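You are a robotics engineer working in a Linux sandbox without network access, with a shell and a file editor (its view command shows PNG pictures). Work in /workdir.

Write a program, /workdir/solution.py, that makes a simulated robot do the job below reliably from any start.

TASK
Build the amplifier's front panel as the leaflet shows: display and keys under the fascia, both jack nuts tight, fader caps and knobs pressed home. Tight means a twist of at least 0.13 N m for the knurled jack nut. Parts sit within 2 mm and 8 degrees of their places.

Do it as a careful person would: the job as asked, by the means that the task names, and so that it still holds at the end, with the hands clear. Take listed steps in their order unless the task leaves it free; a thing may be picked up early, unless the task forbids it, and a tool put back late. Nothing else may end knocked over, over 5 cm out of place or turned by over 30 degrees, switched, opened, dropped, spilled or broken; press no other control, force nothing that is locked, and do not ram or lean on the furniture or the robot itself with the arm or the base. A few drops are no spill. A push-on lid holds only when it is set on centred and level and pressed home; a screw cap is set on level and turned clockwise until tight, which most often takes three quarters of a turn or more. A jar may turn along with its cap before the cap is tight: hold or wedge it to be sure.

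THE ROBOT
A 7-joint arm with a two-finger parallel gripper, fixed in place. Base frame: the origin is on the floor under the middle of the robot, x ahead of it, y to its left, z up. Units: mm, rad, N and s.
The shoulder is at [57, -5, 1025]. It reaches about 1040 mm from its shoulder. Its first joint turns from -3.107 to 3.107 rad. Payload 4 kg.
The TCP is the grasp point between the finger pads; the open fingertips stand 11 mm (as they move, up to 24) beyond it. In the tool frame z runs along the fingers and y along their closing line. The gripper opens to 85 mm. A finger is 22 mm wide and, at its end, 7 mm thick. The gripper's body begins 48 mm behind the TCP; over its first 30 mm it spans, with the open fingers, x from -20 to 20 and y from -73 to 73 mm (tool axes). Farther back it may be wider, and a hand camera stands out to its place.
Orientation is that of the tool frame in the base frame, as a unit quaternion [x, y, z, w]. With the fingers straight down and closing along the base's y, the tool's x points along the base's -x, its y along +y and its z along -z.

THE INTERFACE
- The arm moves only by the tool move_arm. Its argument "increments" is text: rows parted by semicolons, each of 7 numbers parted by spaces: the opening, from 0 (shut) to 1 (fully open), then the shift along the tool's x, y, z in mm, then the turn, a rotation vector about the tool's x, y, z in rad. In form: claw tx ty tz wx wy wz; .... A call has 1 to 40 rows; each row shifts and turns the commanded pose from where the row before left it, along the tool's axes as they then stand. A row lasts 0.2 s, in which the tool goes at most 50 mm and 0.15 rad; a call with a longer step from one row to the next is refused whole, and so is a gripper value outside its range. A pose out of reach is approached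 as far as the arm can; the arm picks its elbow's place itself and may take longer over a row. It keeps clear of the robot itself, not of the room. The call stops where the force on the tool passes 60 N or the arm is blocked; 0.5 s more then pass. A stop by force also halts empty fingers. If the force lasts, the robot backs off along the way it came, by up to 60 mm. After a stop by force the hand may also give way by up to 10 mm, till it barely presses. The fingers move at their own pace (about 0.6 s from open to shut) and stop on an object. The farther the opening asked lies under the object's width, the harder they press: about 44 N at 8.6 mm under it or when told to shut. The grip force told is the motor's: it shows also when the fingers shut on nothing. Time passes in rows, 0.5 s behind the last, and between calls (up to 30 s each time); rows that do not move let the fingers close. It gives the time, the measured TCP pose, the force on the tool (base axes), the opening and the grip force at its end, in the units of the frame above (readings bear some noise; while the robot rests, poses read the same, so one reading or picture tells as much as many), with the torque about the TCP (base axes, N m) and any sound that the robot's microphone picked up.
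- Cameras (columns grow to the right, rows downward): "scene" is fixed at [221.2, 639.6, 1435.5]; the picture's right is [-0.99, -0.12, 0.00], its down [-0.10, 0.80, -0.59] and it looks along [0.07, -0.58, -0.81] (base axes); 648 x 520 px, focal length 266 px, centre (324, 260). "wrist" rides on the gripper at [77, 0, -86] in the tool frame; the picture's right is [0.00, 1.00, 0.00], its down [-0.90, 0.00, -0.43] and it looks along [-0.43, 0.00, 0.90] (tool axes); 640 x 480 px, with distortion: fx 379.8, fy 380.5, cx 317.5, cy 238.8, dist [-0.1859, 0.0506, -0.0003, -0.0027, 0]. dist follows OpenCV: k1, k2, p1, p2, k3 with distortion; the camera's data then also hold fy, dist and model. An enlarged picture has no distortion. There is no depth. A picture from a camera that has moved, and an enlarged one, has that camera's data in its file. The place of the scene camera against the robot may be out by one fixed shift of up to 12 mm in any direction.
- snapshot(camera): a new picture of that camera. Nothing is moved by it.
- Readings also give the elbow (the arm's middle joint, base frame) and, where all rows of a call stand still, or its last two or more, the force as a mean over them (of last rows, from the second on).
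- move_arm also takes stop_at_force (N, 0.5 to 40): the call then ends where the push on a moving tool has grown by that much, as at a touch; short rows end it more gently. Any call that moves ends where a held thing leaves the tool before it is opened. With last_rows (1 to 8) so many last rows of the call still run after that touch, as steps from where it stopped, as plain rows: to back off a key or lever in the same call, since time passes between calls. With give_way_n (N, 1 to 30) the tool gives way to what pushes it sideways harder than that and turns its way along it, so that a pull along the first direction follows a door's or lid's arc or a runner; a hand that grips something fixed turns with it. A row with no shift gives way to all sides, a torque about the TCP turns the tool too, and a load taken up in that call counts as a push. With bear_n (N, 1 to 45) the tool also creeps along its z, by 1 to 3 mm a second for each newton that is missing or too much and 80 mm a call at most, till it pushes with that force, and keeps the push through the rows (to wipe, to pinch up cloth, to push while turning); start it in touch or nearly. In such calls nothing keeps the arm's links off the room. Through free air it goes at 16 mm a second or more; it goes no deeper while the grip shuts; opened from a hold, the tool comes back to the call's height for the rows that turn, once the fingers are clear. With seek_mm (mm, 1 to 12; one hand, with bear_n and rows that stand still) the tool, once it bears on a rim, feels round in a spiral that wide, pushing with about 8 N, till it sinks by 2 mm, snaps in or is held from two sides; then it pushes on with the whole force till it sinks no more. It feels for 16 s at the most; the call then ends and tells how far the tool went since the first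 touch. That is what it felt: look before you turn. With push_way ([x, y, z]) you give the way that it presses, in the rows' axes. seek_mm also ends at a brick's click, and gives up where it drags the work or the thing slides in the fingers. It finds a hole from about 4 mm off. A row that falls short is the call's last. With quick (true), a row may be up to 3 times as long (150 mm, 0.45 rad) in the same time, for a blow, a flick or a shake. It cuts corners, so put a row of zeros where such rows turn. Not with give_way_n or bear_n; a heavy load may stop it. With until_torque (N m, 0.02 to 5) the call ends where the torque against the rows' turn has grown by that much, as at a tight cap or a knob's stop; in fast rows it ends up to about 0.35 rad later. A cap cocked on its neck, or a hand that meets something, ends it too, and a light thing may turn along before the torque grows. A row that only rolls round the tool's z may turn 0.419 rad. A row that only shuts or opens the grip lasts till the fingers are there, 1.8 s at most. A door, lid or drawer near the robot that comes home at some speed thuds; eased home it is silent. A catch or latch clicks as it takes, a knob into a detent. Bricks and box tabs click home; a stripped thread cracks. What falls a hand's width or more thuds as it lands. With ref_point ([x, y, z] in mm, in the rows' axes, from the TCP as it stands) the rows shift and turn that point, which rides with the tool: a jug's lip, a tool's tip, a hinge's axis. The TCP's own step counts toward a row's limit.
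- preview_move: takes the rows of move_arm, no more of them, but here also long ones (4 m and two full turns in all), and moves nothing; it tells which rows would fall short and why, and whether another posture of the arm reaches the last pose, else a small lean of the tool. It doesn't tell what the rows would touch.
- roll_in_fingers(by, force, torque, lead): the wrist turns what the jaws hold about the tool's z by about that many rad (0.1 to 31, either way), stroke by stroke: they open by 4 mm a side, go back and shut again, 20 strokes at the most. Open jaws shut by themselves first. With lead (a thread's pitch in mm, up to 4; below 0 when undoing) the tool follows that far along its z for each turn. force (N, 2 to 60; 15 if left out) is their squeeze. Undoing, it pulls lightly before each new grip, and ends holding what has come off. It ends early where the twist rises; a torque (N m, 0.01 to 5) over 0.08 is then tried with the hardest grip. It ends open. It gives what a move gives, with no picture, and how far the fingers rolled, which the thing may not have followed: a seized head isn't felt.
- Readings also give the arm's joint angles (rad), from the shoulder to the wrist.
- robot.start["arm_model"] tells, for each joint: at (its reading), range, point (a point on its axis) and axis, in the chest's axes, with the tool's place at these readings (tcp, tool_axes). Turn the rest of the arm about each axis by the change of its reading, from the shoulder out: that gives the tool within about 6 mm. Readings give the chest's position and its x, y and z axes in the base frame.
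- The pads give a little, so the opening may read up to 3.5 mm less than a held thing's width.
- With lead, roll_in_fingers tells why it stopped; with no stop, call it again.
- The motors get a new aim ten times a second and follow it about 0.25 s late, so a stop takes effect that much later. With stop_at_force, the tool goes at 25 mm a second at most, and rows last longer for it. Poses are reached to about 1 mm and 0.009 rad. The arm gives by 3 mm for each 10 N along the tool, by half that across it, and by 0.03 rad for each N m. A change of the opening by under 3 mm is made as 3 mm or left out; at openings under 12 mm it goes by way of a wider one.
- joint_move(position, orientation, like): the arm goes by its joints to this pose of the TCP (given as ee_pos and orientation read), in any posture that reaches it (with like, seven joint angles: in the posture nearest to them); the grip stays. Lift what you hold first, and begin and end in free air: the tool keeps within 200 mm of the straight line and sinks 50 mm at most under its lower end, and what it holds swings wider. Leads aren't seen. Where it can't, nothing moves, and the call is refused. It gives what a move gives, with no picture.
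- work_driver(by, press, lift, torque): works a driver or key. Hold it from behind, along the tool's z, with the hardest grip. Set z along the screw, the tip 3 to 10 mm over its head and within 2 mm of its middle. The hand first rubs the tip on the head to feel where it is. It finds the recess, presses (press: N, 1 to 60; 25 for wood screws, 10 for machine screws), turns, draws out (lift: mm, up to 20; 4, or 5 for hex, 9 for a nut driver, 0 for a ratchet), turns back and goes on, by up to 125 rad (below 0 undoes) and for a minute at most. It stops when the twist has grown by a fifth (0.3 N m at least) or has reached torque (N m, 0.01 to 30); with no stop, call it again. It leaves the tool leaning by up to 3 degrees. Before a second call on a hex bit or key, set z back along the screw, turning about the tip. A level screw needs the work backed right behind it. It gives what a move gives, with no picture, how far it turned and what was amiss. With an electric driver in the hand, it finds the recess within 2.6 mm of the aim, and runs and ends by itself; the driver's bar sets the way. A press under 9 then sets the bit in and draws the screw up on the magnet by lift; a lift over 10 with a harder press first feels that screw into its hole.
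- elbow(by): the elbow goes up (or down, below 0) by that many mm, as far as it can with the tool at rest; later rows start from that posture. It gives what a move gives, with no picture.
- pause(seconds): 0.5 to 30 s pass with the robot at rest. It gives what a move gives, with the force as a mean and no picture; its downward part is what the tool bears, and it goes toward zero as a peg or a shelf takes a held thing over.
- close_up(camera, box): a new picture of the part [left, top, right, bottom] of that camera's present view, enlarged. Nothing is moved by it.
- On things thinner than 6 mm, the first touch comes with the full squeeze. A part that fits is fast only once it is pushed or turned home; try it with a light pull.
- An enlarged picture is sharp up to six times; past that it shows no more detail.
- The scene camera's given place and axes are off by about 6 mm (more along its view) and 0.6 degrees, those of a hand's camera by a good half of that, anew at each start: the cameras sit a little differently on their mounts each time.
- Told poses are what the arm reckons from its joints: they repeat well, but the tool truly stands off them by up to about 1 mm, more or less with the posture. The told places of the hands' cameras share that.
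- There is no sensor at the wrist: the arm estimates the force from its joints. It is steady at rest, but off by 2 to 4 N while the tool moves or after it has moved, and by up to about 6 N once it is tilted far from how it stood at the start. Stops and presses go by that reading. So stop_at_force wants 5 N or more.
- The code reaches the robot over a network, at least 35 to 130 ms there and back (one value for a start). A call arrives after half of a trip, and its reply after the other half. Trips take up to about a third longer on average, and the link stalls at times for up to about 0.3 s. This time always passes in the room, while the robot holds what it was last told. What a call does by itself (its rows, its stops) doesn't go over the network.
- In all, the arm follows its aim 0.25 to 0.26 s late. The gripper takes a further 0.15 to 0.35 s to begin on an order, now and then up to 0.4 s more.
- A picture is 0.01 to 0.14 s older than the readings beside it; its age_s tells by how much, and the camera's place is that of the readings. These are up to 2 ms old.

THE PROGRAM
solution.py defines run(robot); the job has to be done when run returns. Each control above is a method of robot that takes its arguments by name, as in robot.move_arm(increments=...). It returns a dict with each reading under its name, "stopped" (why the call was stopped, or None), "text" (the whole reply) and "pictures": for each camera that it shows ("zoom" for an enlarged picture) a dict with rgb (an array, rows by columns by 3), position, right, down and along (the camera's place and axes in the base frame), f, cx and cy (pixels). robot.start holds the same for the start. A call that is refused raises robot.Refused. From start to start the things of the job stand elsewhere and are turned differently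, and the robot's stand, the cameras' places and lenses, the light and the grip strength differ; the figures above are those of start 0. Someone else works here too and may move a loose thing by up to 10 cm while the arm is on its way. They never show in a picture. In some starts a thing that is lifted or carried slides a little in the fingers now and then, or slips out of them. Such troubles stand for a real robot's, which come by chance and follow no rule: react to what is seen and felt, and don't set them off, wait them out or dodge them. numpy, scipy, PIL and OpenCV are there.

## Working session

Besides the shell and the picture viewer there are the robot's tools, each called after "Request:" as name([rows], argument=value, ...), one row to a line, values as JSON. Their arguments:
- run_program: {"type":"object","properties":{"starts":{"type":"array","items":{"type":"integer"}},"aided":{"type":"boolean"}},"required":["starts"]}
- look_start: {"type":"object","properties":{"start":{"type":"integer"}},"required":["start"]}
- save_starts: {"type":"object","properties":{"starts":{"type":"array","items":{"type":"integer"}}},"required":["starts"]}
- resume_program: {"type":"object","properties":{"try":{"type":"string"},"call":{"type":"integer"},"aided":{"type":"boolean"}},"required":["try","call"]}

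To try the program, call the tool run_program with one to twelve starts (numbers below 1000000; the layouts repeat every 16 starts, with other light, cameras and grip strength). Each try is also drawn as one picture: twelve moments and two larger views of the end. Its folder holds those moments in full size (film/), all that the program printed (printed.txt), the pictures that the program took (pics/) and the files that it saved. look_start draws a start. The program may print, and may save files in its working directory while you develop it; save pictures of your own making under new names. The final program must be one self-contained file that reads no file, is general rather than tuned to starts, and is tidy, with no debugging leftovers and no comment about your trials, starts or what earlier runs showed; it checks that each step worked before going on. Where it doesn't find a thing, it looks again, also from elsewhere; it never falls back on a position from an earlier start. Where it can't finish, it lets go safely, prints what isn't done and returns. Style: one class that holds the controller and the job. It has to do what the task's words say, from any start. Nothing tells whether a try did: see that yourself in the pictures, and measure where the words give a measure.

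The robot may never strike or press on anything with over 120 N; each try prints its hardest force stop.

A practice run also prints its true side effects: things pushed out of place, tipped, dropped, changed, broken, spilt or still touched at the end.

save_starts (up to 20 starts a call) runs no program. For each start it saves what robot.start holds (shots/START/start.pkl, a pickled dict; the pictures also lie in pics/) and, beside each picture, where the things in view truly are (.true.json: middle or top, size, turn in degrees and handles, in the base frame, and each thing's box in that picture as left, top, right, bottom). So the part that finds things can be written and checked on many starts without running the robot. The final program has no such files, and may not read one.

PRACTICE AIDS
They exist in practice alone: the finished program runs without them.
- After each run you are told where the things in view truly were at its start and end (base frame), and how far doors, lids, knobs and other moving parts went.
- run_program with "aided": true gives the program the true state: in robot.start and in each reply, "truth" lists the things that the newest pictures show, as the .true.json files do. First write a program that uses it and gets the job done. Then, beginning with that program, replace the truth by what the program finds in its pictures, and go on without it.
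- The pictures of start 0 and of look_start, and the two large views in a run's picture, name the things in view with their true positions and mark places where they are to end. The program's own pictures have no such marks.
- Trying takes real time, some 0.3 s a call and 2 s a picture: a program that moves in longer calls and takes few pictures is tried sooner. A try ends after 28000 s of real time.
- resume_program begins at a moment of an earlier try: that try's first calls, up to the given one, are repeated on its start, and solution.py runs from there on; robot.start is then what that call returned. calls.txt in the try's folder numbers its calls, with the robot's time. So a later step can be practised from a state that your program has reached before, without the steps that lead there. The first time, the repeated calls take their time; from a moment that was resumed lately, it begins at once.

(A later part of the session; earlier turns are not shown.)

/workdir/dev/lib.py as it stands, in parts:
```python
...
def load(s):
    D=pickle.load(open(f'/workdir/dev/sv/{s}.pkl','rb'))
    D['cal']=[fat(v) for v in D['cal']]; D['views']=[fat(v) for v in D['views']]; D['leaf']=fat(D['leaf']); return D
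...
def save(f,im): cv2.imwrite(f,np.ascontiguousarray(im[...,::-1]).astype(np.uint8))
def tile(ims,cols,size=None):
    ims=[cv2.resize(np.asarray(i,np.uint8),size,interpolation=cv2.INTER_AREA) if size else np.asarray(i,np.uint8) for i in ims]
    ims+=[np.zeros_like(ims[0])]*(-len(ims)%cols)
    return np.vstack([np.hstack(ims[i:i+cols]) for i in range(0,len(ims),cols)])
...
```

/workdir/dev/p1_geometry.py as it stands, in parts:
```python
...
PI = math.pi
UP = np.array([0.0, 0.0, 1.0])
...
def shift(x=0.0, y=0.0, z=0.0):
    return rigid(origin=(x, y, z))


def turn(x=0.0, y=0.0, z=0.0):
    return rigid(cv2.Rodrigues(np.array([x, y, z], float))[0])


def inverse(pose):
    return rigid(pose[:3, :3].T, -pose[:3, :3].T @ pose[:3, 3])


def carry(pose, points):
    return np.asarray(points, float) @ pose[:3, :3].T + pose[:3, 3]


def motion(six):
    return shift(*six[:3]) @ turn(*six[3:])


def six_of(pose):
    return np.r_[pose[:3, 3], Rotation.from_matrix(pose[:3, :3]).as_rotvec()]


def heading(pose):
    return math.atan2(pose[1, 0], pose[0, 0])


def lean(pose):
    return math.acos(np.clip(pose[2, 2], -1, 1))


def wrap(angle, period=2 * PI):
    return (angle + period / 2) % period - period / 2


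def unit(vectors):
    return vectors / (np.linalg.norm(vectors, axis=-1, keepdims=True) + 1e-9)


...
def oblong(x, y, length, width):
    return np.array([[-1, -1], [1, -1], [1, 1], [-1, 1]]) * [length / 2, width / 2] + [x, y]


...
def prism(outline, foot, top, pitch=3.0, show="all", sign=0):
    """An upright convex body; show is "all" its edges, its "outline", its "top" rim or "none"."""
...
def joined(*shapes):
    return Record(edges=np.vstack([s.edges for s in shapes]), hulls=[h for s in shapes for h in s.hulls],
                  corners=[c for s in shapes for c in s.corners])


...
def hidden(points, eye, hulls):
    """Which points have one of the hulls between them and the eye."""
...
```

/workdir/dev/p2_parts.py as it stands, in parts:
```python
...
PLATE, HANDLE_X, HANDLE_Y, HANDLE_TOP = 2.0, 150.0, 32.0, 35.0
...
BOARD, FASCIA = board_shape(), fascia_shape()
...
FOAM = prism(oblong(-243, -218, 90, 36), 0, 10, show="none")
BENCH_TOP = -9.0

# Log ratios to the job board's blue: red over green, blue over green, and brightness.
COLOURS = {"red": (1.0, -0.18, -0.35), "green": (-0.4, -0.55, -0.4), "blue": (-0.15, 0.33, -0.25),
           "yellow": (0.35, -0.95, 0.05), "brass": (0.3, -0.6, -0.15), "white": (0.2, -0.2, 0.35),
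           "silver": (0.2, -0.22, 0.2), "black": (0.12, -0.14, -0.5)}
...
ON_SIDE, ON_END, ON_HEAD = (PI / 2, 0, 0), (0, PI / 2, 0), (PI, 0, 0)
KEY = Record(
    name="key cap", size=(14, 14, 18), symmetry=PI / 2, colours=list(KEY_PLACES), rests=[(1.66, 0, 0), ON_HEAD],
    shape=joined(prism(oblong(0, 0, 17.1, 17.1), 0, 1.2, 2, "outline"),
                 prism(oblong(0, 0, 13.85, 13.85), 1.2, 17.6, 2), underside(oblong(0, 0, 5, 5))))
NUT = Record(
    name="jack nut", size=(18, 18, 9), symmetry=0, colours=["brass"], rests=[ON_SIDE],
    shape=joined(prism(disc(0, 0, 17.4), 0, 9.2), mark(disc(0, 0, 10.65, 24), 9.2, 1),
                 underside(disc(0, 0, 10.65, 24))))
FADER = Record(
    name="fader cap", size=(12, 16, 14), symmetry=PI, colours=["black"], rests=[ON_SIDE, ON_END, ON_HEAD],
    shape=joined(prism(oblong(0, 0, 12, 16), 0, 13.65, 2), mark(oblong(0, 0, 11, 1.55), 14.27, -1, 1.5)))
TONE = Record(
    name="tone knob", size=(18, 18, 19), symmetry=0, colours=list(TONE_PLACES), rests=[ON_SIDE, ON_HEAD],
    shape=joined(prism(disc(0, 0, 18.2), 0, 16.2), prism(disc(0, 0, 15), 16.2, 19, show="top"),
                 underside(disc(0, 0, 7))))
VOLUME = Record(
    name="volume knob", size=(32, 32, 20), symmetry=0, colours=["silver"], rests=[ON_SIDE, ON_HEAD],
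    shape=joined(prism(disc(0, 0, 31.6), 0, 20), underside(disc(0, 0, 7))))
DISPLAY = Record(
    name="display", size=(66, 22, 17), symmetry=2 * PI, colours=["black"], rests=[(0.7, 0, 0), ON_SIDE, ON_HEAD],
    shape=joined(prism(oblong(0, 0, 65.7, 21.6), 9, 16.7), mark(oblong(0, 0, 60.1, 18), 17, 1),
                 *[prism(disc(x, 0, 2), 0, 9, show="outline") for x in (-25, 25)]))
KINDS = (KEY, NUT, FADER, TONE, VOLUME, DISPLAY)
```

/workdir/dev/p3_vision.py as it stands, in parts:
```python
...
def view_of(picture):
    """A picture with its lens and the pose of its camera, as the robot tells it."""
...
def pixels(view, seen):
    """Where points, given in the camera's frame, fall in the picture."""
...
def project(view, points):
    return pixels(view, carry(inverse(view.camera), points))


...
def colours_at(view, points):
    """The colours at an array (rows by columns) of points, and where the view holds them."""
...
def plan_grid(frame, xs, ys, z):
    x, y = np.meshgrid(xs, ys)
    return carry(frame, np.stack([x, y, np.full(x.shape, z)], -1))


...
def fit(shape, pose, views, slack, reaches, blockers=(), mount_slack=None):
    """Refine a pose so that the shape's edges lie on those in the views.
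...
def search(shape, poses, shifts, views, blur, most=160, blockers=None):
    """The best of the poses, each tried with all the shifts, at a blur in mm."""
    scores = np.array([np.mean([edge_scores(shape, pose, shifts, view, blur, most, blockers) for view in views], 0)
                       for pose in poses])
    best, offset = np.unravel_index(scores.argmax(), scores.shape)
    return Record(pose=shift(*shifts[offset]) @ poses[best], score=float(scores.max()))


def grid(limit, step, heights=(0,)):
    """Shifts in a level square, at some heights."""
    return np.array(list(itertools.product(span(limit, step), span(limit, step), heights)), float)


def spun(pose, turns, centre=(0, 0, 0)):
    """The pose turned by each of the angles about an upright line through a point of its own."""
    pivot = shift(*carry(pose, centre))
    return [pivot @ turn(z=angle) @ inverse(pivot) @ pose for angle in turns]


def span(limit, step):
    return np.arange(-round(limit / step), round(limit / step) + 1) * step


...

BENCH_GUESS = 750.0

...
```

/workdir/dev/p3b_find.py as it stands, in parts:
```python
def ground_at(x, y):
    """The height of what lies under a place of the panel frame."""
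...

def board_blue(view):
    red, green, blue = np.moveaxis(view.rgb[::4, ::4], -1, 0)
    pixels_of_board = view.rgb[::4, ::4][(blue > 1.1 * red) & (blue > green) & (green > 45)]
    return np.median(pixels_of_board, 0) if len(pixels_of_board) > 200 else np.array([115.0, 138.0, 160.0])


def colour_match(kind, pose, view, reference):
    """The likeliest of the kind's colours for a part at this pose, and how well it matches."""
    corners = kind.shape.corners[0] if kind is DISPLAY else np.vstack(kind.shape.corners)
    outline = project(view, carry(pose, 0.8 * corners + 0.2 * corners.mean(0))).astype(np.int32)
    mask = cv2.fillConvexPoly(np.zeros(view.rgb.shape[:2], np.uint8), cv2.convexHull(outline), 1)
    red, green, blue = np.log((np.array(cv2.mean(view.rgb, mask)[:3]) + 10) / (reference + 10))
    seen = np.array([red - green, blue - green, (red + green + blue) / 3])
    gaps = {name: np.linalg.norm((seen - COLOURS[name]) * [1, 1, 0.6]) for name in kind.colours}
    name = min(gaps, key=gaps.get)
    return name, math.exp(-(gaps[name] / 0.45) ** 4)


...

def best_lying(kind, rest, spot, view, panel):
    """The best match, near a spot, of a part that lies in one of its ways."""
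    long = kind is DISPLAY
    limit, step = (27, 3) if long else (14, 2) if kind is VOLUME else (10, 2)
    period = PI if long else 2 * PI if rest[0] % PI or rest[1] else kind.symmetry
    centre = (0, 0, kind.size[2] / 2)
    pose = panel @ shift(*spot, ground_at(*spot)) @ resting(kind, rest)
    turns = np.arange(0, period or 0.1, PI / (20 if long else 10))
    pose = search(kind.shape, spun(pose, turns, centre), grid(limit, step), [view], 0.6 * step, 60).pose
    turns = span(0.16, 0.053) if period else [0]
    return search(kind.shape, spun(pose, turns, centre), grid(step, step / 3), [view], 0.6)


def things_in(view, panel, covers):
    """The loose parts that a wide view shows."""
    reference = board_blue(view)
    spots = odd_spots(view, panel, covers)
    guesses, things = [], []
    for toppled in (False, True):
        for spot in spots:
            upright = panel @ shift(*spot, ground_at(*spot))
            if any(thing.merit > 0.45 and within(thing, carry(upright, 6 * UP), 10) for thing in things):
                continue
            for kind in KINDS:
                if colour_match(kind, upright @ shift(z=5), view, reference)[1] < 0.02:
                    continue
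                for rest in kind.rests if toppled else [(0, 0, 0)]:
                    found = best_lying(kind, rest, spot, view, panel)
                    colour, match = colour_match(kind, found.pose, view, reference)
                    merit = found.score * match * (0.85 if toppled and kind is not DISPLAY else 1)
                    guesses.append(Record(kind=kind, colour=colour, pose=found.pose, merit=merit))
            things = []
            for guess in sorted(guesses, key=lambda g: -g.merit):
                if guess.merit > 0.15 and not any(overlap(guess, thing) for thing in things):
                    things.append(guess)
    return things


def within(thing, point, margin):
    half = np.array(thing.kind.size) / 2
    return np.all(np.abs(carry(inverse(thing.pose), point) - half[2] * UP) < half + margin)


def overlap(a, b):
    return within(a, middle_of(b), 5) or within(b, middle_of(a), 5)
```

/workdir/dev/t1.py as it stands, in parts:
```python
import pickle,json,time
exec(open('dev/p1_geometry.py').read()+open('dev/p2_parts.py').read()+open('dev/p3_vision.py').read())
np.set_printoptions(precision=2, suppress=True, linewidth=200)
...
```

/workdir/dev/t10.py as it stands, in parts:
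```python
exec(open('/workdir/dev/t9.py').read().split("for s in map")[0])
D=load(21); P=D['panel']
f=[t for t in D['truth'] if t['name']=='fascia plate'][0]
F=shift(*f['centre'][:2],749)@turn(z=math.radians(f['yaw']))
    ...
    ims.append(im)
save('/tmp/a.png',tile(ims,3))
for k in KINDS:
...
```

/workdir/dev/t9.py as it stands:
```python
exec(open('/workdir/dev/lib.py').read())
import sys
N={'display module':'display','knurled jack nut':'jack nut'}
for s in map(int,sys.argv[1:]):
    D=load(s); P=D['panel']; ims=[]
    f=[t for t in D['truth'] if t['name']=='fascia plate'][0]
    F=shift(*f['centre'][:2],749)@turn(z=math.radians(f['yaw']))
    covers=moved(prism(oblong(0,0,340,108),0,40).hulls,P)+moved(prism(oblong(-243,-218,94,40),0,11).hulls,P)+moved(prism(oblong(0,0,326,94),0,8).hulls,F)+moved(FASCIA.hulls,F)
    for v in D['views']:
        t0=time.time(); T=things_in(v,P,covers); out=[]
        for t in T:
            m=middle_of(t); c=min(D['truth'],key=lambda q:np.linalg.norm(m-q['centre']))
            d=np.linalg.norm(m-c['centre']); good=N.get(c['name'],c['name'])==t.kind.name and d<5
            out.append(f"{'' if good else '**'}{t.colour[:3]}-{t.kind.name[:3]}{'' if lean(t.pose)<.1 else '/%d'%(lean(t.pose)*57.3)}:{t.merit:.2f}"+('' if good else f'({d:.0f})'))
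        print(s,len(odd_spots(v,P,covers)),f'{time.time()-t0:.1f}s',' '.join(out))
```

```bash
cd /workdir; python - <<'E'
s=open('dev/p3b_find.py').read()
i=s.index('def colour_match'); j=s.index('def best_lying')
s=s[:i]+'''def plan_of(view, panel, covers):
    """The bench from above, and how much each place differs from its surroundings.

    covers are the hulls of the big things whose places are known.
    """
    plan = Record(cell=2.0, z=6.0, eye=carry(inverse(panel), view.camera[:3, 3]), panel=panel, blue=board_blue(view))
    plan.xs, plan.ys = span(460, plan.cell), span(240, plan.cell) - 100
    points = plan_grid(panel, plan.xs, plan.ys, plan.z)
    plan.rgb, plan.clear = colours_at(view, points)
    bare = plan.clear.copy()
    bare[bare] = ~hidden(points[bare], view.camera[:3, 3], covers)
    rgb = np.log(np.where(bare[..., None], plan.rgb, plan.blue.astype(np.float32)) + 20)
    gaps = []
    for axis in (0, 1):
        padded = np.pad(np.moveaxis(rgb, axis, 0), ((40, 40), (0, 0), (0, 0)), "reflect")
        usual = np.sort([padded[k:k + rgb.shape[axis]] for k in range(0, 81, 8)], 0)[5]
        gaps.append(np.abs(rgb - np.moveaxis(usual, 0, axis)).max(2))
    plan.oddness = np.minimum(np.minimum(*gaps) / 0.35, 1) * bare
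    return plan


def odd_spots(plan):
    """The places on the bench where a loose part may lie."""
    on_bench = (np.abs(plan.ys + 98) < 200)[:, None] & (np.abs(plan.xs) < 410)
    oddness = cv2.GaussianBlur(plan.oddness * on_bench, (0, 0), 2.5)
    spots = []
    while oddness.max() > 0.42 and len(spots) < 50:
        row, column = np.unravel_index(oddness.argmax(), oddness.shape)
        spots.append((plan.xs[column], plan.ys[row]))
        cv2.circle(oddness, (int(column), int(row)), 7, 0, -1)
    return spots


def appearance(kind, pose, plan):
    """The likeliest colour of a part at this pose, and how well the plan bears out such a part."""
    corners = kind.shape.corners[0] if kind is DISPLAY else np.vstack(kind.shape.corners)
    rays = carry(inverse(plan.panel) @ pose, corners) - plan.eye
    cells = ((plan.eye + rays * (plan.z - plan.eye[2]) / rays[:, 2:])[:, :2] - [plan.xs[0], plan.ys[0]]) / plan.cell
    whole, core = [cv2.fillConvexPoly(np.zeros(plan.clear.shape, np.uint8), cv2.convexHull(
        np.rint(share * cells + (1 - share) * cells.mean(0)).astype(np.int32)), 1) for share in (1.05, 0.75)]
    red, green, blue = np.log((np.array(cv2.mean(plan.rgb, core)[:3]) + 10) / (plan.blue + 10))
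    seen = np.array([red - green, blue - green, (red + green + blue) / 3])
    gaps = {name: np.linalg.norm((seen - COLOURS[name]) * [1, 1, 0.6]) for name in kind.colours}
    colour = min(gaps, key=gaps.get)
    return Record(colour=colour, match=math.exp(-(gaps[colour] / 0.45) ** 4), fill=cv2.mean(plan.oddness, core)[0],
                  whole=plan.clear[whole > 0].all())


'''+s[j:]
i=s.index('def things_in'); j=s.index('def within')
s=s[:i]+'''def things_in(view, plan):
    """The loose parts that a wide view shows whole."""
    spots = odd_spots(plan)
    guesses, things = [], []
    for toppled in (False, True):
        for spot in spots:
            upright = plan.panel @ shift(*spot, ground_at(*spot))
            if any(thing.merit > 0.4 and within(thing, carry(upright, 6 * UP), 10) for thing in things):
                continue
            for kind in KINDS:
                if appearance(kind, upright, plan).match < 0.02:
                    continue
                for rest in kind.rests if toppled else [(0, 0, 0)]:
                    found = best_lying(kind, rest, spot, view, plan.panel)
                    looks = appearance(kind, found.pose, plan)
                    merit = found.score * looks.match * min(1.0, looks.fill / 0.8) ** 2
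                    guesses.append(Record(kind=kind, colour=looks.colour, pose=found.pose, whole=looks.whole,
                                          merit=merit * (0.8 if toppled and kind is not DISPLAY else 1)))
            things = []
            for guess in sorted(guesses, key=lambda g: -g.merit):
                if guess.merit > 0.15 and not any(overlap(guess, thing) for thing in things):
                    things.append(guess)
    return [thing for thing in things if thing.whole]


'''+s[j:]
open('dev/p3b_find.py','w').write(s)
s=open('dev/t9.py').read()
s=s.replace("T=things_in(v,P,covers)","pl=plan_of(v,P,covers); T=things_in(v,pl)").replace("len(odd_spots(v,P,covers))","len(odd_spots(pl))")
s=s.replace("+('' if good else f'({d:.0f})'))","+('' if good else f'({d:.0f})')) if not good or t.merit<.45 or lean(t.pose)>.1 or t.kind is DISPLAY else out.append('.')")
open('dev/t9.py','w').write(s)
E
timeout 500 python -u dev/t9.py 21 16 17 9 & timeout 500 python -u dev/t9.py 18 20 22 23 > /tmp/o2; wait; cat /tmp/o2
```

```text
21 18 3.0s . . red-ton:0.44 blu-ton:0.28
21 11 1.1s . . .
21 11 1.8s . . . . . .
21 40 4.1s . . . . . . . . . bra-jac:0.42 **blu-ton:0.26(15)
21 26 3.8s . . . . . bla-dis:0.46 gre-key:0.43 blu-key:0.39
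21 11 2.0s . . . . .
16 23 3.5s . . . blu-ton/180:0.18
16 10 1.2s . . .
16 21 4.4s . . . . . . bra-jac:0.41 bla-dis/180:0.25 **bla-dis/90:0.16(24)
16 47 4.9s . . . . . gre-key:0.45 whi-key:0.40 bra-jac:0.38
16 24 5.3s . . . . . gre-key:0.35 blu-key:0.29 **bra-jac/90:0.21(164)
16 16 2.6s . . . . . **bla-fad:0.25(29)
17 29 4.0s . . . blu-ton:0.26
17 8 0.9s . . .
17 24 3.6s . . . . . . bla-fad:0.44 **bla-dis/180:0.34(9)
17 44 4.2s . . . . . . gre-key:0.42 whi-key:0.42 **blu-ton:0.22(14)
17 21 3.4s . . . . red-key:0.43 blu-key:0.34 gre-key:0.33
17 16 3.1s . . . . . **bla-dis:0.28(6)
9 23 3.9s **sil-vol:0.77(78) . blu-ton:0.35 **red-ton:0.28(79)
9 9 1.2s **red-ton:0.65(79) . .
9 24 4.3s **red-ton:0.66(79) . . . . bla-fad:0.45 bra-jac:0.45 **bla-fad:0.34(17) **bla-fad:0.20(21)
9 32 3.3s **red-ton:0.66(79) . . . . . gre-key:0.43 bra-jac:0.41 **blu-ton:0.24(17)
9 23 4.2s . . . . . . blu-key:0.43 **bra-jac/90:0.20(138)
9 15 2.8s . . . . . **bla-fad:0.33(23) **bla-dis/40:0.31(16)
18 24 4.2s **sil-vol:0.72(79) **red-ton:0.55(79) gre-ton:0.44 blu-ton:0.24 **whi-key/95:0.18(217)
18 10 2.5s **red-ton:0.65(78) . .
18 12 2.2s **red-ton:0.60(80) . . . . bla-fad:0.43
18 35 6.9s **red-ton:0.65(79) . . . . . . . bra-jac:0.36
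18 36 11.7s . . . . . gre-key:0.40 **bla-fad:0.30(12) blu-key:0.24 **bla-fad:0.21(27) **bla-fad:0.15(17)
18 16 3.1s . . . . . **bla-fad/180:0.20(28)
20 18 1.8s **sil-vol:0.78(78) **red-ton:0.54(82) . blu-ton:0.18
20 9 1.2s **red-ton:0.65(80) . .
20 21 3.6s **red-ton:0.63(82) . . . . . .
20 36 2.7s **red-ton:0.64(82) . . . . . . whi-key:0.42 **whi-key:0.25(15) **blu-ton:0.24(15)
20 19 3.3s . . . . red-key:0.44 gre-key:0.34 blu-key:0.31
20 13 2.3s . . . . .
22 24 3.5s . . gre-ton:0.39 blu-ton:0.25
22 10 0.9s . . .
22 25 4.6s . . . . . . bra-jac:0.40 bla-dis:0.38
22 41 3.7s . . . . . . . **bra-jac/90:0.35(7)
22 25 4.9s . . . . . gre-key:0.39 blu-key:0.32 **bra-jac/90:0.22(135)
22 16 3.1s . . . . . bla-dis:0.35 **bla-dis/90:0.21(20)
23 28 3.3s **sil-vol:0.80(77) . **red-ton:0.40(79) blu-ton:0.23
23 8 1.0s **red-ton:0.66(78) . .
23 24 3.9s **red-ton:0.64(78) . . . . bla-fad:0.43 **bla-dis/90:0.35(13)
23 39 2.5s **red-ton:0.64(78) . . . . . . . . **blu-ton:0.25(13)
23 20 3.4s . . . . **red-ton:0.47(2) gre-key:0.38 blu-key:0.34
23 16 2.1s . . . . . **bla-fad:0.35(17) **bla-fad:0.24(10)
```

```bash
cd /workdir; python - <<'E'
s=open('dev/p3_vision.py').read()
i=s.index('BENCH_GUESS =')
s=s[:i]+'''def best_match(evidence, xs, ys, pattern, limit, angles):
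    """The level pose at which pattern(x, y), which ends within limit, best fits a map of evidence."""
    cell = xs[1] - xs[0]
    x, y = np.meshgrid(span(limit, cell), span(limit, cell))
    best = Record(score=-np.inf)
    for angle in angles:
        weights = pattern(x * math.cos(angle) + y * math.sin(angle), y * math.cos(angle) - x * math.sin(angle))
        scores = cv2.filter2D(evidence.astype(np.float32), -1, weights / np.abs(weights).sum(),
                              borderType=cv2.BORDER_CONSTANT)
        _, top, _, (column, row) = cv2.minMaxLoc(scores)
        if top > best.score:
            best = Record(score=top, pose=shift(xs[column], ys[row]) @ turn(z=angle))
    return best


def blueness(rgb):
    return np.clip((rgb[..., 2] - rgb[..., 0]) / (rgb.sum(-1) + 40) / 0.12 + 0.3, -1, 1)


def rough_panel(views):
    """The rough panel frame: a brown circuit board on a big blue board, on wood."""
    def pattern(x, y):
        weights = np.where((abs(x) < 385) & (abs(y + 95) < 215), -2.0, 0.0)
        weights[(abs(x) < 360) & (abs(y + 95) < 170)] = 1
        weights[(abs(x) < 170) & (y > -175) & (y < 55)] = 0
        weights[(abs(x) < 150) & (abs(y) < 42)] = -4
        return weights

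    xs = span(1020, 6.0)
    points = plan_grid(np.eye(4), xs, xs, BENCH_HEIGHT + 8)
    evidence = 0
    for view in views:
        rgb, clear = colours_at(view, points)
        evidence = evidence + blueness(rgb) * clear * (carry(inverse(view.camera), points)[..., 2] > 100)
    return shift(z=BENCH_HEIGHT) @ best_match(evidence, xs, xs, pattern, 490, np.radians(range(0, 360, 2))).pose


def board_in(view, guess, limit):
    """The control board in one view, within limit of a guess."""
    step = limit / 12
    wide = limit > 20
    rough = search(BOARD, spun(guess, span(0.06, 0.015) if wide else [0]),
                   grid(limit, step, span(20, 10) if wide else [0]), [view], 0.8 * step, 300, ())
    return fit(BOARD, rough.pose, [view], (5, 5, 8, 0.008, 0.008, 0.02), (4, 3, 2, 1.5, 1))


def hand_eye(views, boards, panel):
    """The level panel frame and the error of the camera's mount that best explain the boards seen."""
    corners = np.array(list(itertools.product((-120, 120), (-40, 40), (20, 55))), float)
    slack = np.array([3, 3, 3, 0.008, 0.008, 0.008])

    def unpack(x):
        return shift(*panel[:3, 3] + x[:3]) @ turn(z=heading(panel) + x[3] / 200), motion(x[4:] * slack)

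    def misses(x):
        frame, error = unpack(x)
        return np.concatenate([x[4:]] + [
            (pixels(view, carry(inverse(view.told @ error) @ frame, corners))
             - project(view, carry(board.pose, corners))).ravel() for view, board in zip(views, boards)])

    return unpack(least_squares(misses, np.zeros(10), loss="soft_l1").x)
'''
open('dev/p3_vision.py','w').write(s)
s=open('dev/p2_parts.py').read()
s=s.replace("BENCH_TOP = -9.0\n","BENCH_TOP, BENCH_EDGE = -9.0, -302.0\nBENCH_HEIGHT = 750.0\n")
s=s.replace('''DISPLAY = Record(''','''DISPLAY_BODY = prism(oblong(0, 0, 65.7, 21.6), 9, 16.7)
DISPLAY = Record(''').replace('''rests=[(0.7, 0, 0), ON_SIDE, ON_HEAD],
    shape=joined(prism(oblong(0, 0, 65.7, 21.6), 9, 16.7), mark''','''
    shape=joined(DISPLAY_BODY, mark''').replace('colours=["black"], \n','colours=["black"],\n').replace("KINDS = (KEY, NUT, FADER, TONE, VOLUME, DISPLAY)","SMALL_KINDS = (KEY, NUT, FADER, TONE, VOLUME)")
open('dev/p2_parts.py','w').write(s)

s=open('dev/p3b_find.py').read()
s=s.replace("corners = kind.shape.corners[0] if kind is DISPLAY else np.vstack(kind.shape.corners)","corners = np.vstack(kind.shape.corners)")
s=s.replace('''    long = kind is DISPLAY
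    limit, step = (27, 3) if long else (14, 2) if kind is VOLUME else (10, 2)
    period = PI if long else 2 * PI if rest[0] % PI or rest[1] else kind.symmetry
''','''    limit, step = 14 if kind is VOLUME else 10, 2
    period = 2 * PI if rest[0] % PI or rest[1] else kind.symmetry
''').replace("PI / (20 if long else 10)","PI / 10")
s=s.replace("def things_in(view, plan):","def things_in(view, plan, thorough):").replace('''that a wide view shows whole."""''','''that a wide view shows whole; if thorough, also those that have toppled."""''')
s=s.replace("for toppled in (False, True):","for toppled in (False, True)[:1 + thorough]:").replace("for kind in KINDS","for kind in SMALL_KINDS")
s=s.replace("min(1.0, looks.fill / 0.8) ** 2","min(1.0, looks.fill / 0.7)").replace("(0.8 if toppled and kind is not DISPLAY else 1)","(0.8 if toppled else 1)")
s+='''

def mosaic(views, panel, xs, ys, z):
    """The bench from above, each place from the nearest view, scaled to the board's blue in it."""
    points = plan_grid(panel, xs, ys, z)
    colours, nearest = np.zeros(points.shape), np.full(points.shape[:2], np.inf)
    for view in views:
        rgb, clear = colours_at(view, points)
        distance = np.linalg.norm(points - view.camera[:3, 3], axis=2)
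        clear &= distance < nearest
        colours[clear], nearest[clear] = (rgb[clear] + 10) / (board_blue(view) + 10), distance[clear]
    x, y = np.meshgrid(xs, ys)
    return colours, np.isfinite(nearest) & (y > BENCH_EDGE) & ((abs(x) > 172) | (abs(y) > 56))


def slab(length, width, rim):
    def pattern(x, y):
        outside = np.maximum(abs(x) - length / 2, abs(y) - width / 2)
        return np.where(outside < 0, 1.0, np.where(outside < rim, -0.5, 0.0))
    return pattern


def rough_display(views, panel):
    """Where a dark grey slab lies."""
    xs, ys = span(420, 2.0), span(220, 2.0) - 110
    colours, known = mosaic(views, panel, xs, ys, 4)
    red, green, blue = np.moveaxis(np.log(colours + 1e-3), -1, 0)
    tint = np.hypot(red - green - 0.12, blue - green + 0.14)
    dark = np.clip(np.minimum((-0.1 - green) / 0.15, (0.26 - tint) / 0.08), -1, 1)
    found = best_match(dark * known * (abs(xs) < 378), xs, ys, slab(66, 24, 8), 46, np.radians(range(0, 180, 5)))
    x, y = found.pose[:2, 3]
    return panel @ found.pose @ shift(z=ground_at(x, y) - 4)


def rough_fascia(views, panel):
    """Where a big pale plate lies; which way round is left open."""
    xs, ys = span(420, 3.0), span(220, 3.0) - 110
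    colours, known = mosaic(views, panel, xs, ys, PLATE)
    red, green, blue = np.moveaxis(np.log(colours + 1e-3), -1, 0)
    pale = np.clip(np.minimum((red - blue - 0.17) / 0.1, (green + 0.25) / 0.15), -1, 1)
    return panel @ best_match(pale * known, xs, ys, slab(320, 88, 14), 186, np.radians(range(0, 180, 2))).pose


def fascia_in(views, guess):
    """The fascia near a guess, the right way round."""
    fits = []
    for pose in spun(guess, (0, PI)):
        rough = search(FASCIA, spun(pose, span(0.04, 0.01)), grid(12, 1.5), views, 1.5, 300, ())
        fits.append(fit(FASCIA, rough.pose, views, (3, 3, 2, 0.01, 0.01, 0.02), (3, 2, 1.5, 1)))
    return max(fits, key=lambda found: found.support)


def lettering(pose, views):
    """How much more green print shows on the display's left (its digits) and on its right (its unit)."""
    xs = span(27, 0.5)
    points = plan_grid(pose, xs, span(7, 0.5), 17)
    shares = []
    for view in views:
        if unit(view.camera[:3, 3] - points[0, 0]) @ pose[:3, 2] > 0.35:
            rgb, clear = colours_at(view, points)
            greenness = np.log((rgb[..., 1] + 10) / (rgb[..., 0] + 10))
            printed = (greenness > np.percentile(greenness, 30) + 0.15) * clear
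            shares.append((printed[:, xs < -8].mean(), printed[:, xs > 8].mean()))
    return np.mean(shares, 0) if shares else None


def display_in(views, guess):
    """The display near a guess, however it lies."""
    centre = shift(z=12.85)
    tries = []
    for roll, pitch in itertools.product(np.arange(0, PI, PI / 10), span(0.4, 0.2)):
        poses = [guess @ centre @ turn(z=yaw) @ turn(y=pitch) @ turn(x=roll) @ inverse(centre) for yaw in span(0.3, 0.1)]
        tries.append(search(DISPLAY_BODY, poses, grid(15, 3, span(9, 3)), views, 2.0, 50))
    fits = [fit(DISPLAY_BODY, rough.pose @ centre @ inverse(centre), views, (4, 4, 4, 0.2, 0.15, 0.1), (4, 3, 2, 1.5, 1))
            for rough in sorted(tries, key=lambda rough: -rough.score)[:8]]
    body = max(fits, key=lambda found: found.support).pose
    ways = [body @ centre @ turn(*flip) @ inverse(centre) for flip in ((0, 0, 0), (0, 0, PI), (PI, 0, 0), (0, PI, 0))]
    prints = [lettering(pose, views) for pose in ways]
    merits = [0.04 if shares is None else 2 * shares[0] - shares[1] for shares in prints]
    return fit(DISPLAY.shape, ways[int(np.argmax(merits))], views, (1, 1, 1, 0.05, 0.03, 0.03), (1.5, 1, 0.8))
'''
open('dev/p3b_find.py','w').write(s)
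E
cat > dev/t11.py <<'E'
exec(open('/workdir/dev/lib.py').read())
for s in (9,16,17,18,20,21,22,23):
    D=load(s); P=D['panel']; t0=time.time()
    T={t['name']:t for t in D['truth']}
    d=rough_display(D['views'],P); f=rough_fascia(D['views'],P); t1=time.time()
    F=fascia_in(D['views'],f)
    td,tf=T['display module'],T['fascia plate']
    print(s,carry(d,(0,0,12))-td['centre'],round(wrap(heading(d)-math.radians(td['yaw']),PI)*57.3),td['tilt'],'|',f[:3,3]-tf['centre'],F.pose[:3,3]-tf['centre'],round(F.support,2),round(heading(F.pose)*57.3,1),tf['yaw'],round(t1-t0,1),round(time.time()-t1,1))
for s in (5,0):
    D=pickle.load(open(f'/workdir/dev/parts{s}.pkl','rb'))
    i=[d['tag'] for d in D['data']].index('display module')
    V=[view_of(d['pic']) for d in D['data'][i:i+3]]
    if s==5:
        for v in V: v.camera=v.told@motion(np.array([0.1,-1.2,-1.9,-.8e-3,-.8e-3,4.8e-3]))
    t0=time.time(); f=display_in(V,shift(*D['data'][i]['P']+[4,-5,-10])@turn(z=.6 if s==5 else -.8)); print(f.support,six_of(f.pose),lean(f.pose),lettering(f.pose,V),time.time()-t0)
E
timeout 500 python -u dev/t11.py
```

```text
9 [-2.29  7.04  2.59] -11 22 | [ -0.24   2.39 -18.41] [ -1.4    1.45 -16.35] 0.8 -46.5 -47.0 1.3 1.0
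16 [ 1.65  4.93 -1.57] -1 180 | [ -0.98  -0.59 -17.57] [  0.39   0.03 -16.61] 0.65 -39.4 -39.0 1.3 1.1
17 [7.   1.4  3.97] -16 44 | [ -0.49  -0.77 -18.03] [  0.11   0.66 -16.76] 0.8 -39.8 -40.0 1.3 1.1
18 [289.02 -75.64   3.1 ] -49 11 | [ -1.38   2.2  -17.9 ] [ -0.53   0.85 -16.54] 0.65 1.5 2.0 1.5 1.1
20 [8.44 7.27 0.74] -3 37 | [ -1.06   0.37 -17.26] [  0.07   1.26 -16.32] 0.74 -47.4 -47.0 1.1 1.0
21 [  3.41 -13.41  -1.26] -7 0 | [ -0.26  -0.66 -17.26] [  0.73   0.17 -16.52] 0.81 -50.6 -51.0 1.3 1.1
22 [ 2.1  -0.27 -1.45] 0 0 | [ -0.17  -1.65 -17.45] [ -0.32  -0.26 -16.67] 0.86 -6.4 -6.0 1.3 1.1
23 [135.8  -46.85   4.69] 8 15 | [  1.93   0.68 -16.31] [  0.69  -0.6  -15.26] 0.86 -41.9 -42.0 1.3 1.1
0.7738095238095238 [382.64 433.64 749.99  -0.01   0.     0.54] 0.010143566871439295 [0.36 0.16] 5.545717239379883
0.676737160120846 [317.8  232.56 756.8    2.62  -1.17   0.07] 2.864383867210182 None 5.175542593002319
```

```bash
cd /workdir; cat > dev/t12.py <<'E'
exec(open('/workdir/dev/lib.py').read())
ims=[]
for s in (9,16,17,18,20,21,22,23):
    D=load(s); P=D['panel']
    T={t['name']:t for t in D['truth']}; c=carry(inverse(P),T['display module']['centre'])
    xs, ys = span(70, .7)+c[0], -span(55, .7)+c[1]
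    colours, known = mosaic(D['views'], P, xs, ys, 4)
    red, green, blue = np.moveaxis(np.log(colours + 1e-3), -1, 0)
    tint = np.hypot(red - green - 0.12, blue - green + 0.14)
    ims+=[np.clip(colours*[115,138,160],0,255)*known[...,None],np.repeat(np.clip(128+green*128,0,255)[...,None],3,2),np.repeat(np.clip(tint*500,0,255)[...,None],3,2)]
save('/tmp/a.png',tile(ims,6))
E
python dev/t12.py
```

```text
(no output)
```

View /tmp/a.png

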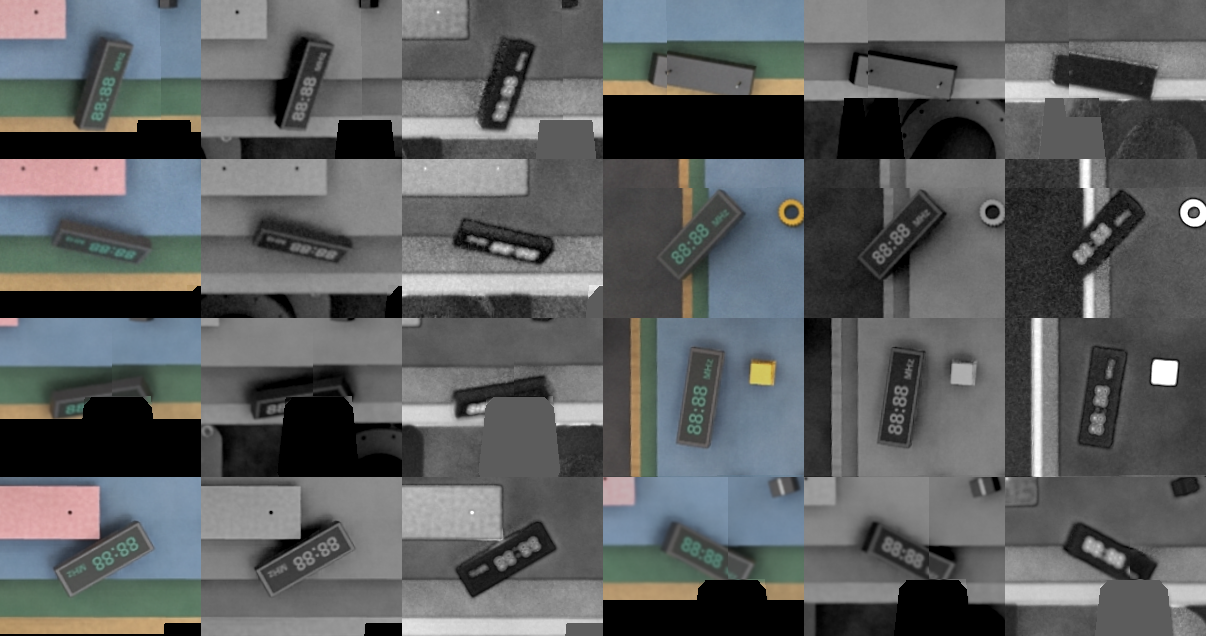

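```bash
cd /workdir; python - <<'E'
s=open('dev/p3b_find.py').read()
s=s.replace('''    dark = np.clip(np.minimum((-0.1 - green) / 0.15, (0.26 - tint) / 0.08), -1, 1)
    found = best_match(dark * known * (abs(xs) < 378), xs, ys, slab(66, 24, 8), 46, np.radians(range(0, 180, 5)))''','''    grey = np.clip(np.minimum((0.15 - green) / 0.15, (0.15 - tint) / 0.04), -1, 1)
    grey = cv2.morphologyEx(np.where(known, grey, -1), cv2.MORPH_CLOSE, np.ones((5, 5))) * known
    found = best_match(grey * (abs(xs) < 386), xs, ys, slab(66, 24, 8), 46, np.radians(range(0, 180, 5)))''')
s=s.replace("rough.pose @ centre @ inverse(centre), views","rough.pose, views")
open('dev/p3b_find.py','w').write(s)
E
timeout 500 python -u dev/t11.py | cut -d'|' -f1
```

```text
9 [-1.15 -2.9  -6.41] -6 22 
16 [ 1.65  4.93 -1.57] -1 180 
17 [-1.19 -2.2  -5.03] -1 44 
18 [-1.06  3.06 -5.9 ] 6 11 
20 [-0.39 -0.86  0.74] 2 37 
21 [110.5   48.37  -1.26] -82 0 
22 [ 1.88 -2.26 -1.45] 0 0 
23 [ 2.95 -0.31 -4.31] 3 15 
0.7738095238095238 [382.64 433.64 749.99  -0.01   0.     0.54] 0.010143566871439295 [0.36 0.16] 5.741512775421143
0.676737160120846 [317.8  232.56 756.8    2.62  -1.17   0.07] 2.864383867210182 None 5.8458006381988525
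```

```bash
cd /workdir; cat > dev/t12.py <<'E'
exec(open('/workdir/dev/lib.py').read())
ims=[]
for s in (9,16,17,18,20,21,22,23):
    D=load(s); P=D['panel']
    xs, ys = span(420, 2.0), -span(220, 2.0) - 110
    colours, known = mosaic(D['views'], P, xs, ys, 4)
    red, green, blue = np.moveaxis(np.log(colours + 1e-3), -1, 0)
    tint = np.hypot(red - green - 0.12, blue - green + 0.14)
    grey = np.clip(np.minimum((0.15 - green) / 0.15, (0.15 - tint) / 0.04), -1, 1)
    grey = cv2.morphologyEx(np.where(known, grey, -1), cv2.MORPH_CLOSE, np.ones((5, 5))) * known
    ims+=[np.repeat(np.clip(128+grey*127,0,255)[...,None],3,2)]
save('/tmp/a.png',tile(ims,3))
E
python dev/t12.py
```

```text
(no output)
```

View /tmp/a.png

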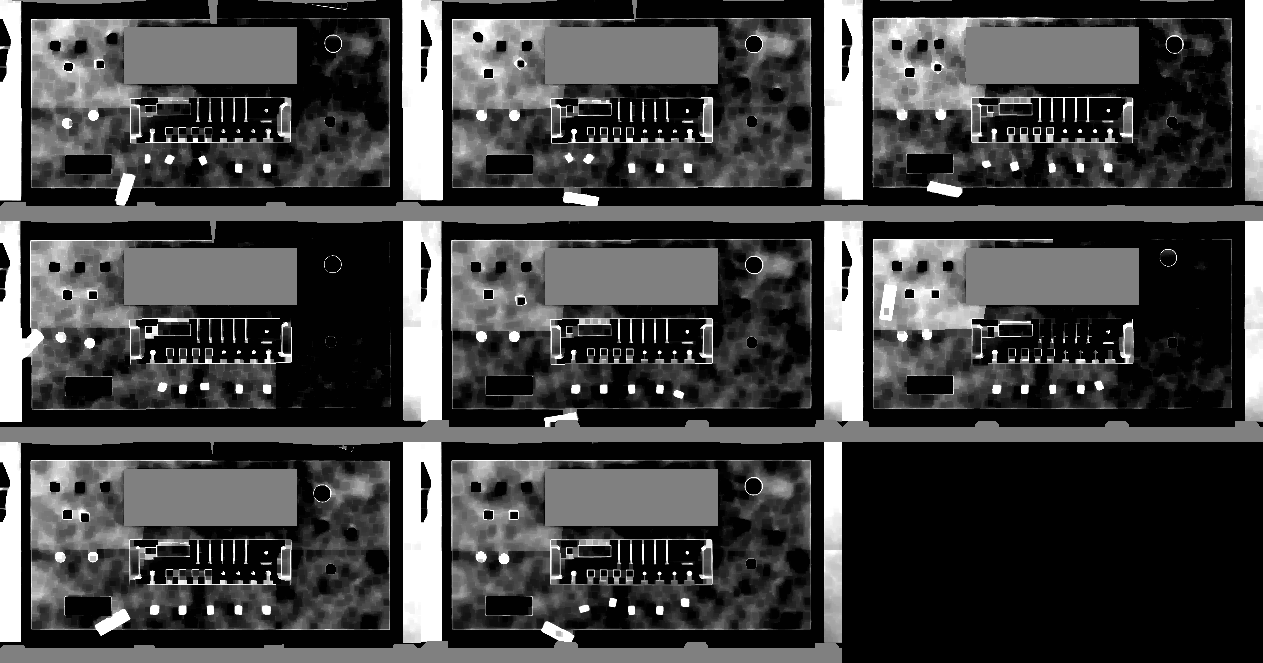

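```bash
cd /workdir; python - <<'E'
s=open('dev/p3b_find.py').read()
i=s.index('def board_blue'); j=s.index('def plan_of')
s=s[:i]+'''def board_blue(view, panel):
    """The job board's colour in a view."""
    rgb, clear = colours_at(view, plan_grid(panel, span(340, 5), span(150, 5) - 95, 0))
    blue = rgb[clear & (rgb[..., 2] > 1.05 * rgb[..., 0]) & (rgb[..., 2] > rgb[..., 1])]
    return np.median(blue, 0) if len(blue) > 50 else np.array([115, 138, 160], np.float32)


'''+s[j:]
s=s.replace("board_blue(view))","board_blue(view, panel))").replace("(board_blue(view) + 10)","(board_blue(view, panel) + 10)").replace("plan.blue.astype(np.float32)","plan.blue")
s=s.replace("(0.15 - tint) / 0.04","(0.11 - tint - 0.1 * green) / 0.04")
open('dev/p3b_find.py','w').write(s)
E
sed -i 's/^for s in (5,0):/for s in ():/' dev/t11.py; timeout 500 python -u dev/t11.py | cut -d'|' -f1; python -c "
import pickle
d=pickle.load(open('/workdir/shots/0/start.pkl','rb')); print(d.keys()); print(d['arm_model'])"
```

```text
9 [-1.15 -2.9  -6.41] -6 22 
16 [ 1.65  4.93 -1.57] -1 180 
17 [-1.19 -2.2  -5.03] -1 44 
18 [-1.06  3.06 -5.9 ] 6 11 
20 [2.55 1.85 0.74] 7 37 
21 [ 0.74  2.5  -1.26] -2 0 
22 [ 1.88 -2.26 -1.45] 0 0 
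23 [ 2.95 -0.31 -4.31] 3 15 
dict_keys(['stopped', 'text', 'clock', 'ee_pos', 'orientation', 'force', 'torque', 'width', 'finger_force', 'joint angles', 'elbow', 'chest position', 'chest axes', 'pictures', 'arm_model'])
{'at': [-0.57369, 0.40753, -1.1493, 1.45857, 0.37472, 1.51303, 2.57471], 'range': [[-3.05433, 3.05433], [-2.19911, 2.19911], [-3.05433, 3.05433], [0.03491, 2.53073], [-3.05433, 3.05433], [-2.04204, 2.04204], [-3.05433, 3.05433]], 'point': [[60.0, 0.0, -128.4], [57.1, -4.5, 0.0], [123.7, -55.1, 193.1], [190.6, -95.3, 388.6], [363.3, 21.2, 378.7], [452.5, 78.0, 372.5], [452.6, 77.6, 205.1]], 'axis': [[0.0, 0.0, 1.0], [0.5428, 0.8399, 0.0], [-0.3329, 0.2152, -0.9181], [-0.4815, 0.7984, 0.3617], [-0.8429, -0.5348, 0.0584], [-0.5359, 0.8443, -0.0039], [-0.0015, 0.0037, 1.0]], 'slides': [False, False, False, False, False, False, False], 'tcp': [452.8, 77.0, 63.0], 'tool_axes': [[-1.0, 0.0012, -0.0015], [0.0012, 1.0, -0.0037], [0.0015, -0.0037, -1.0]]}
```

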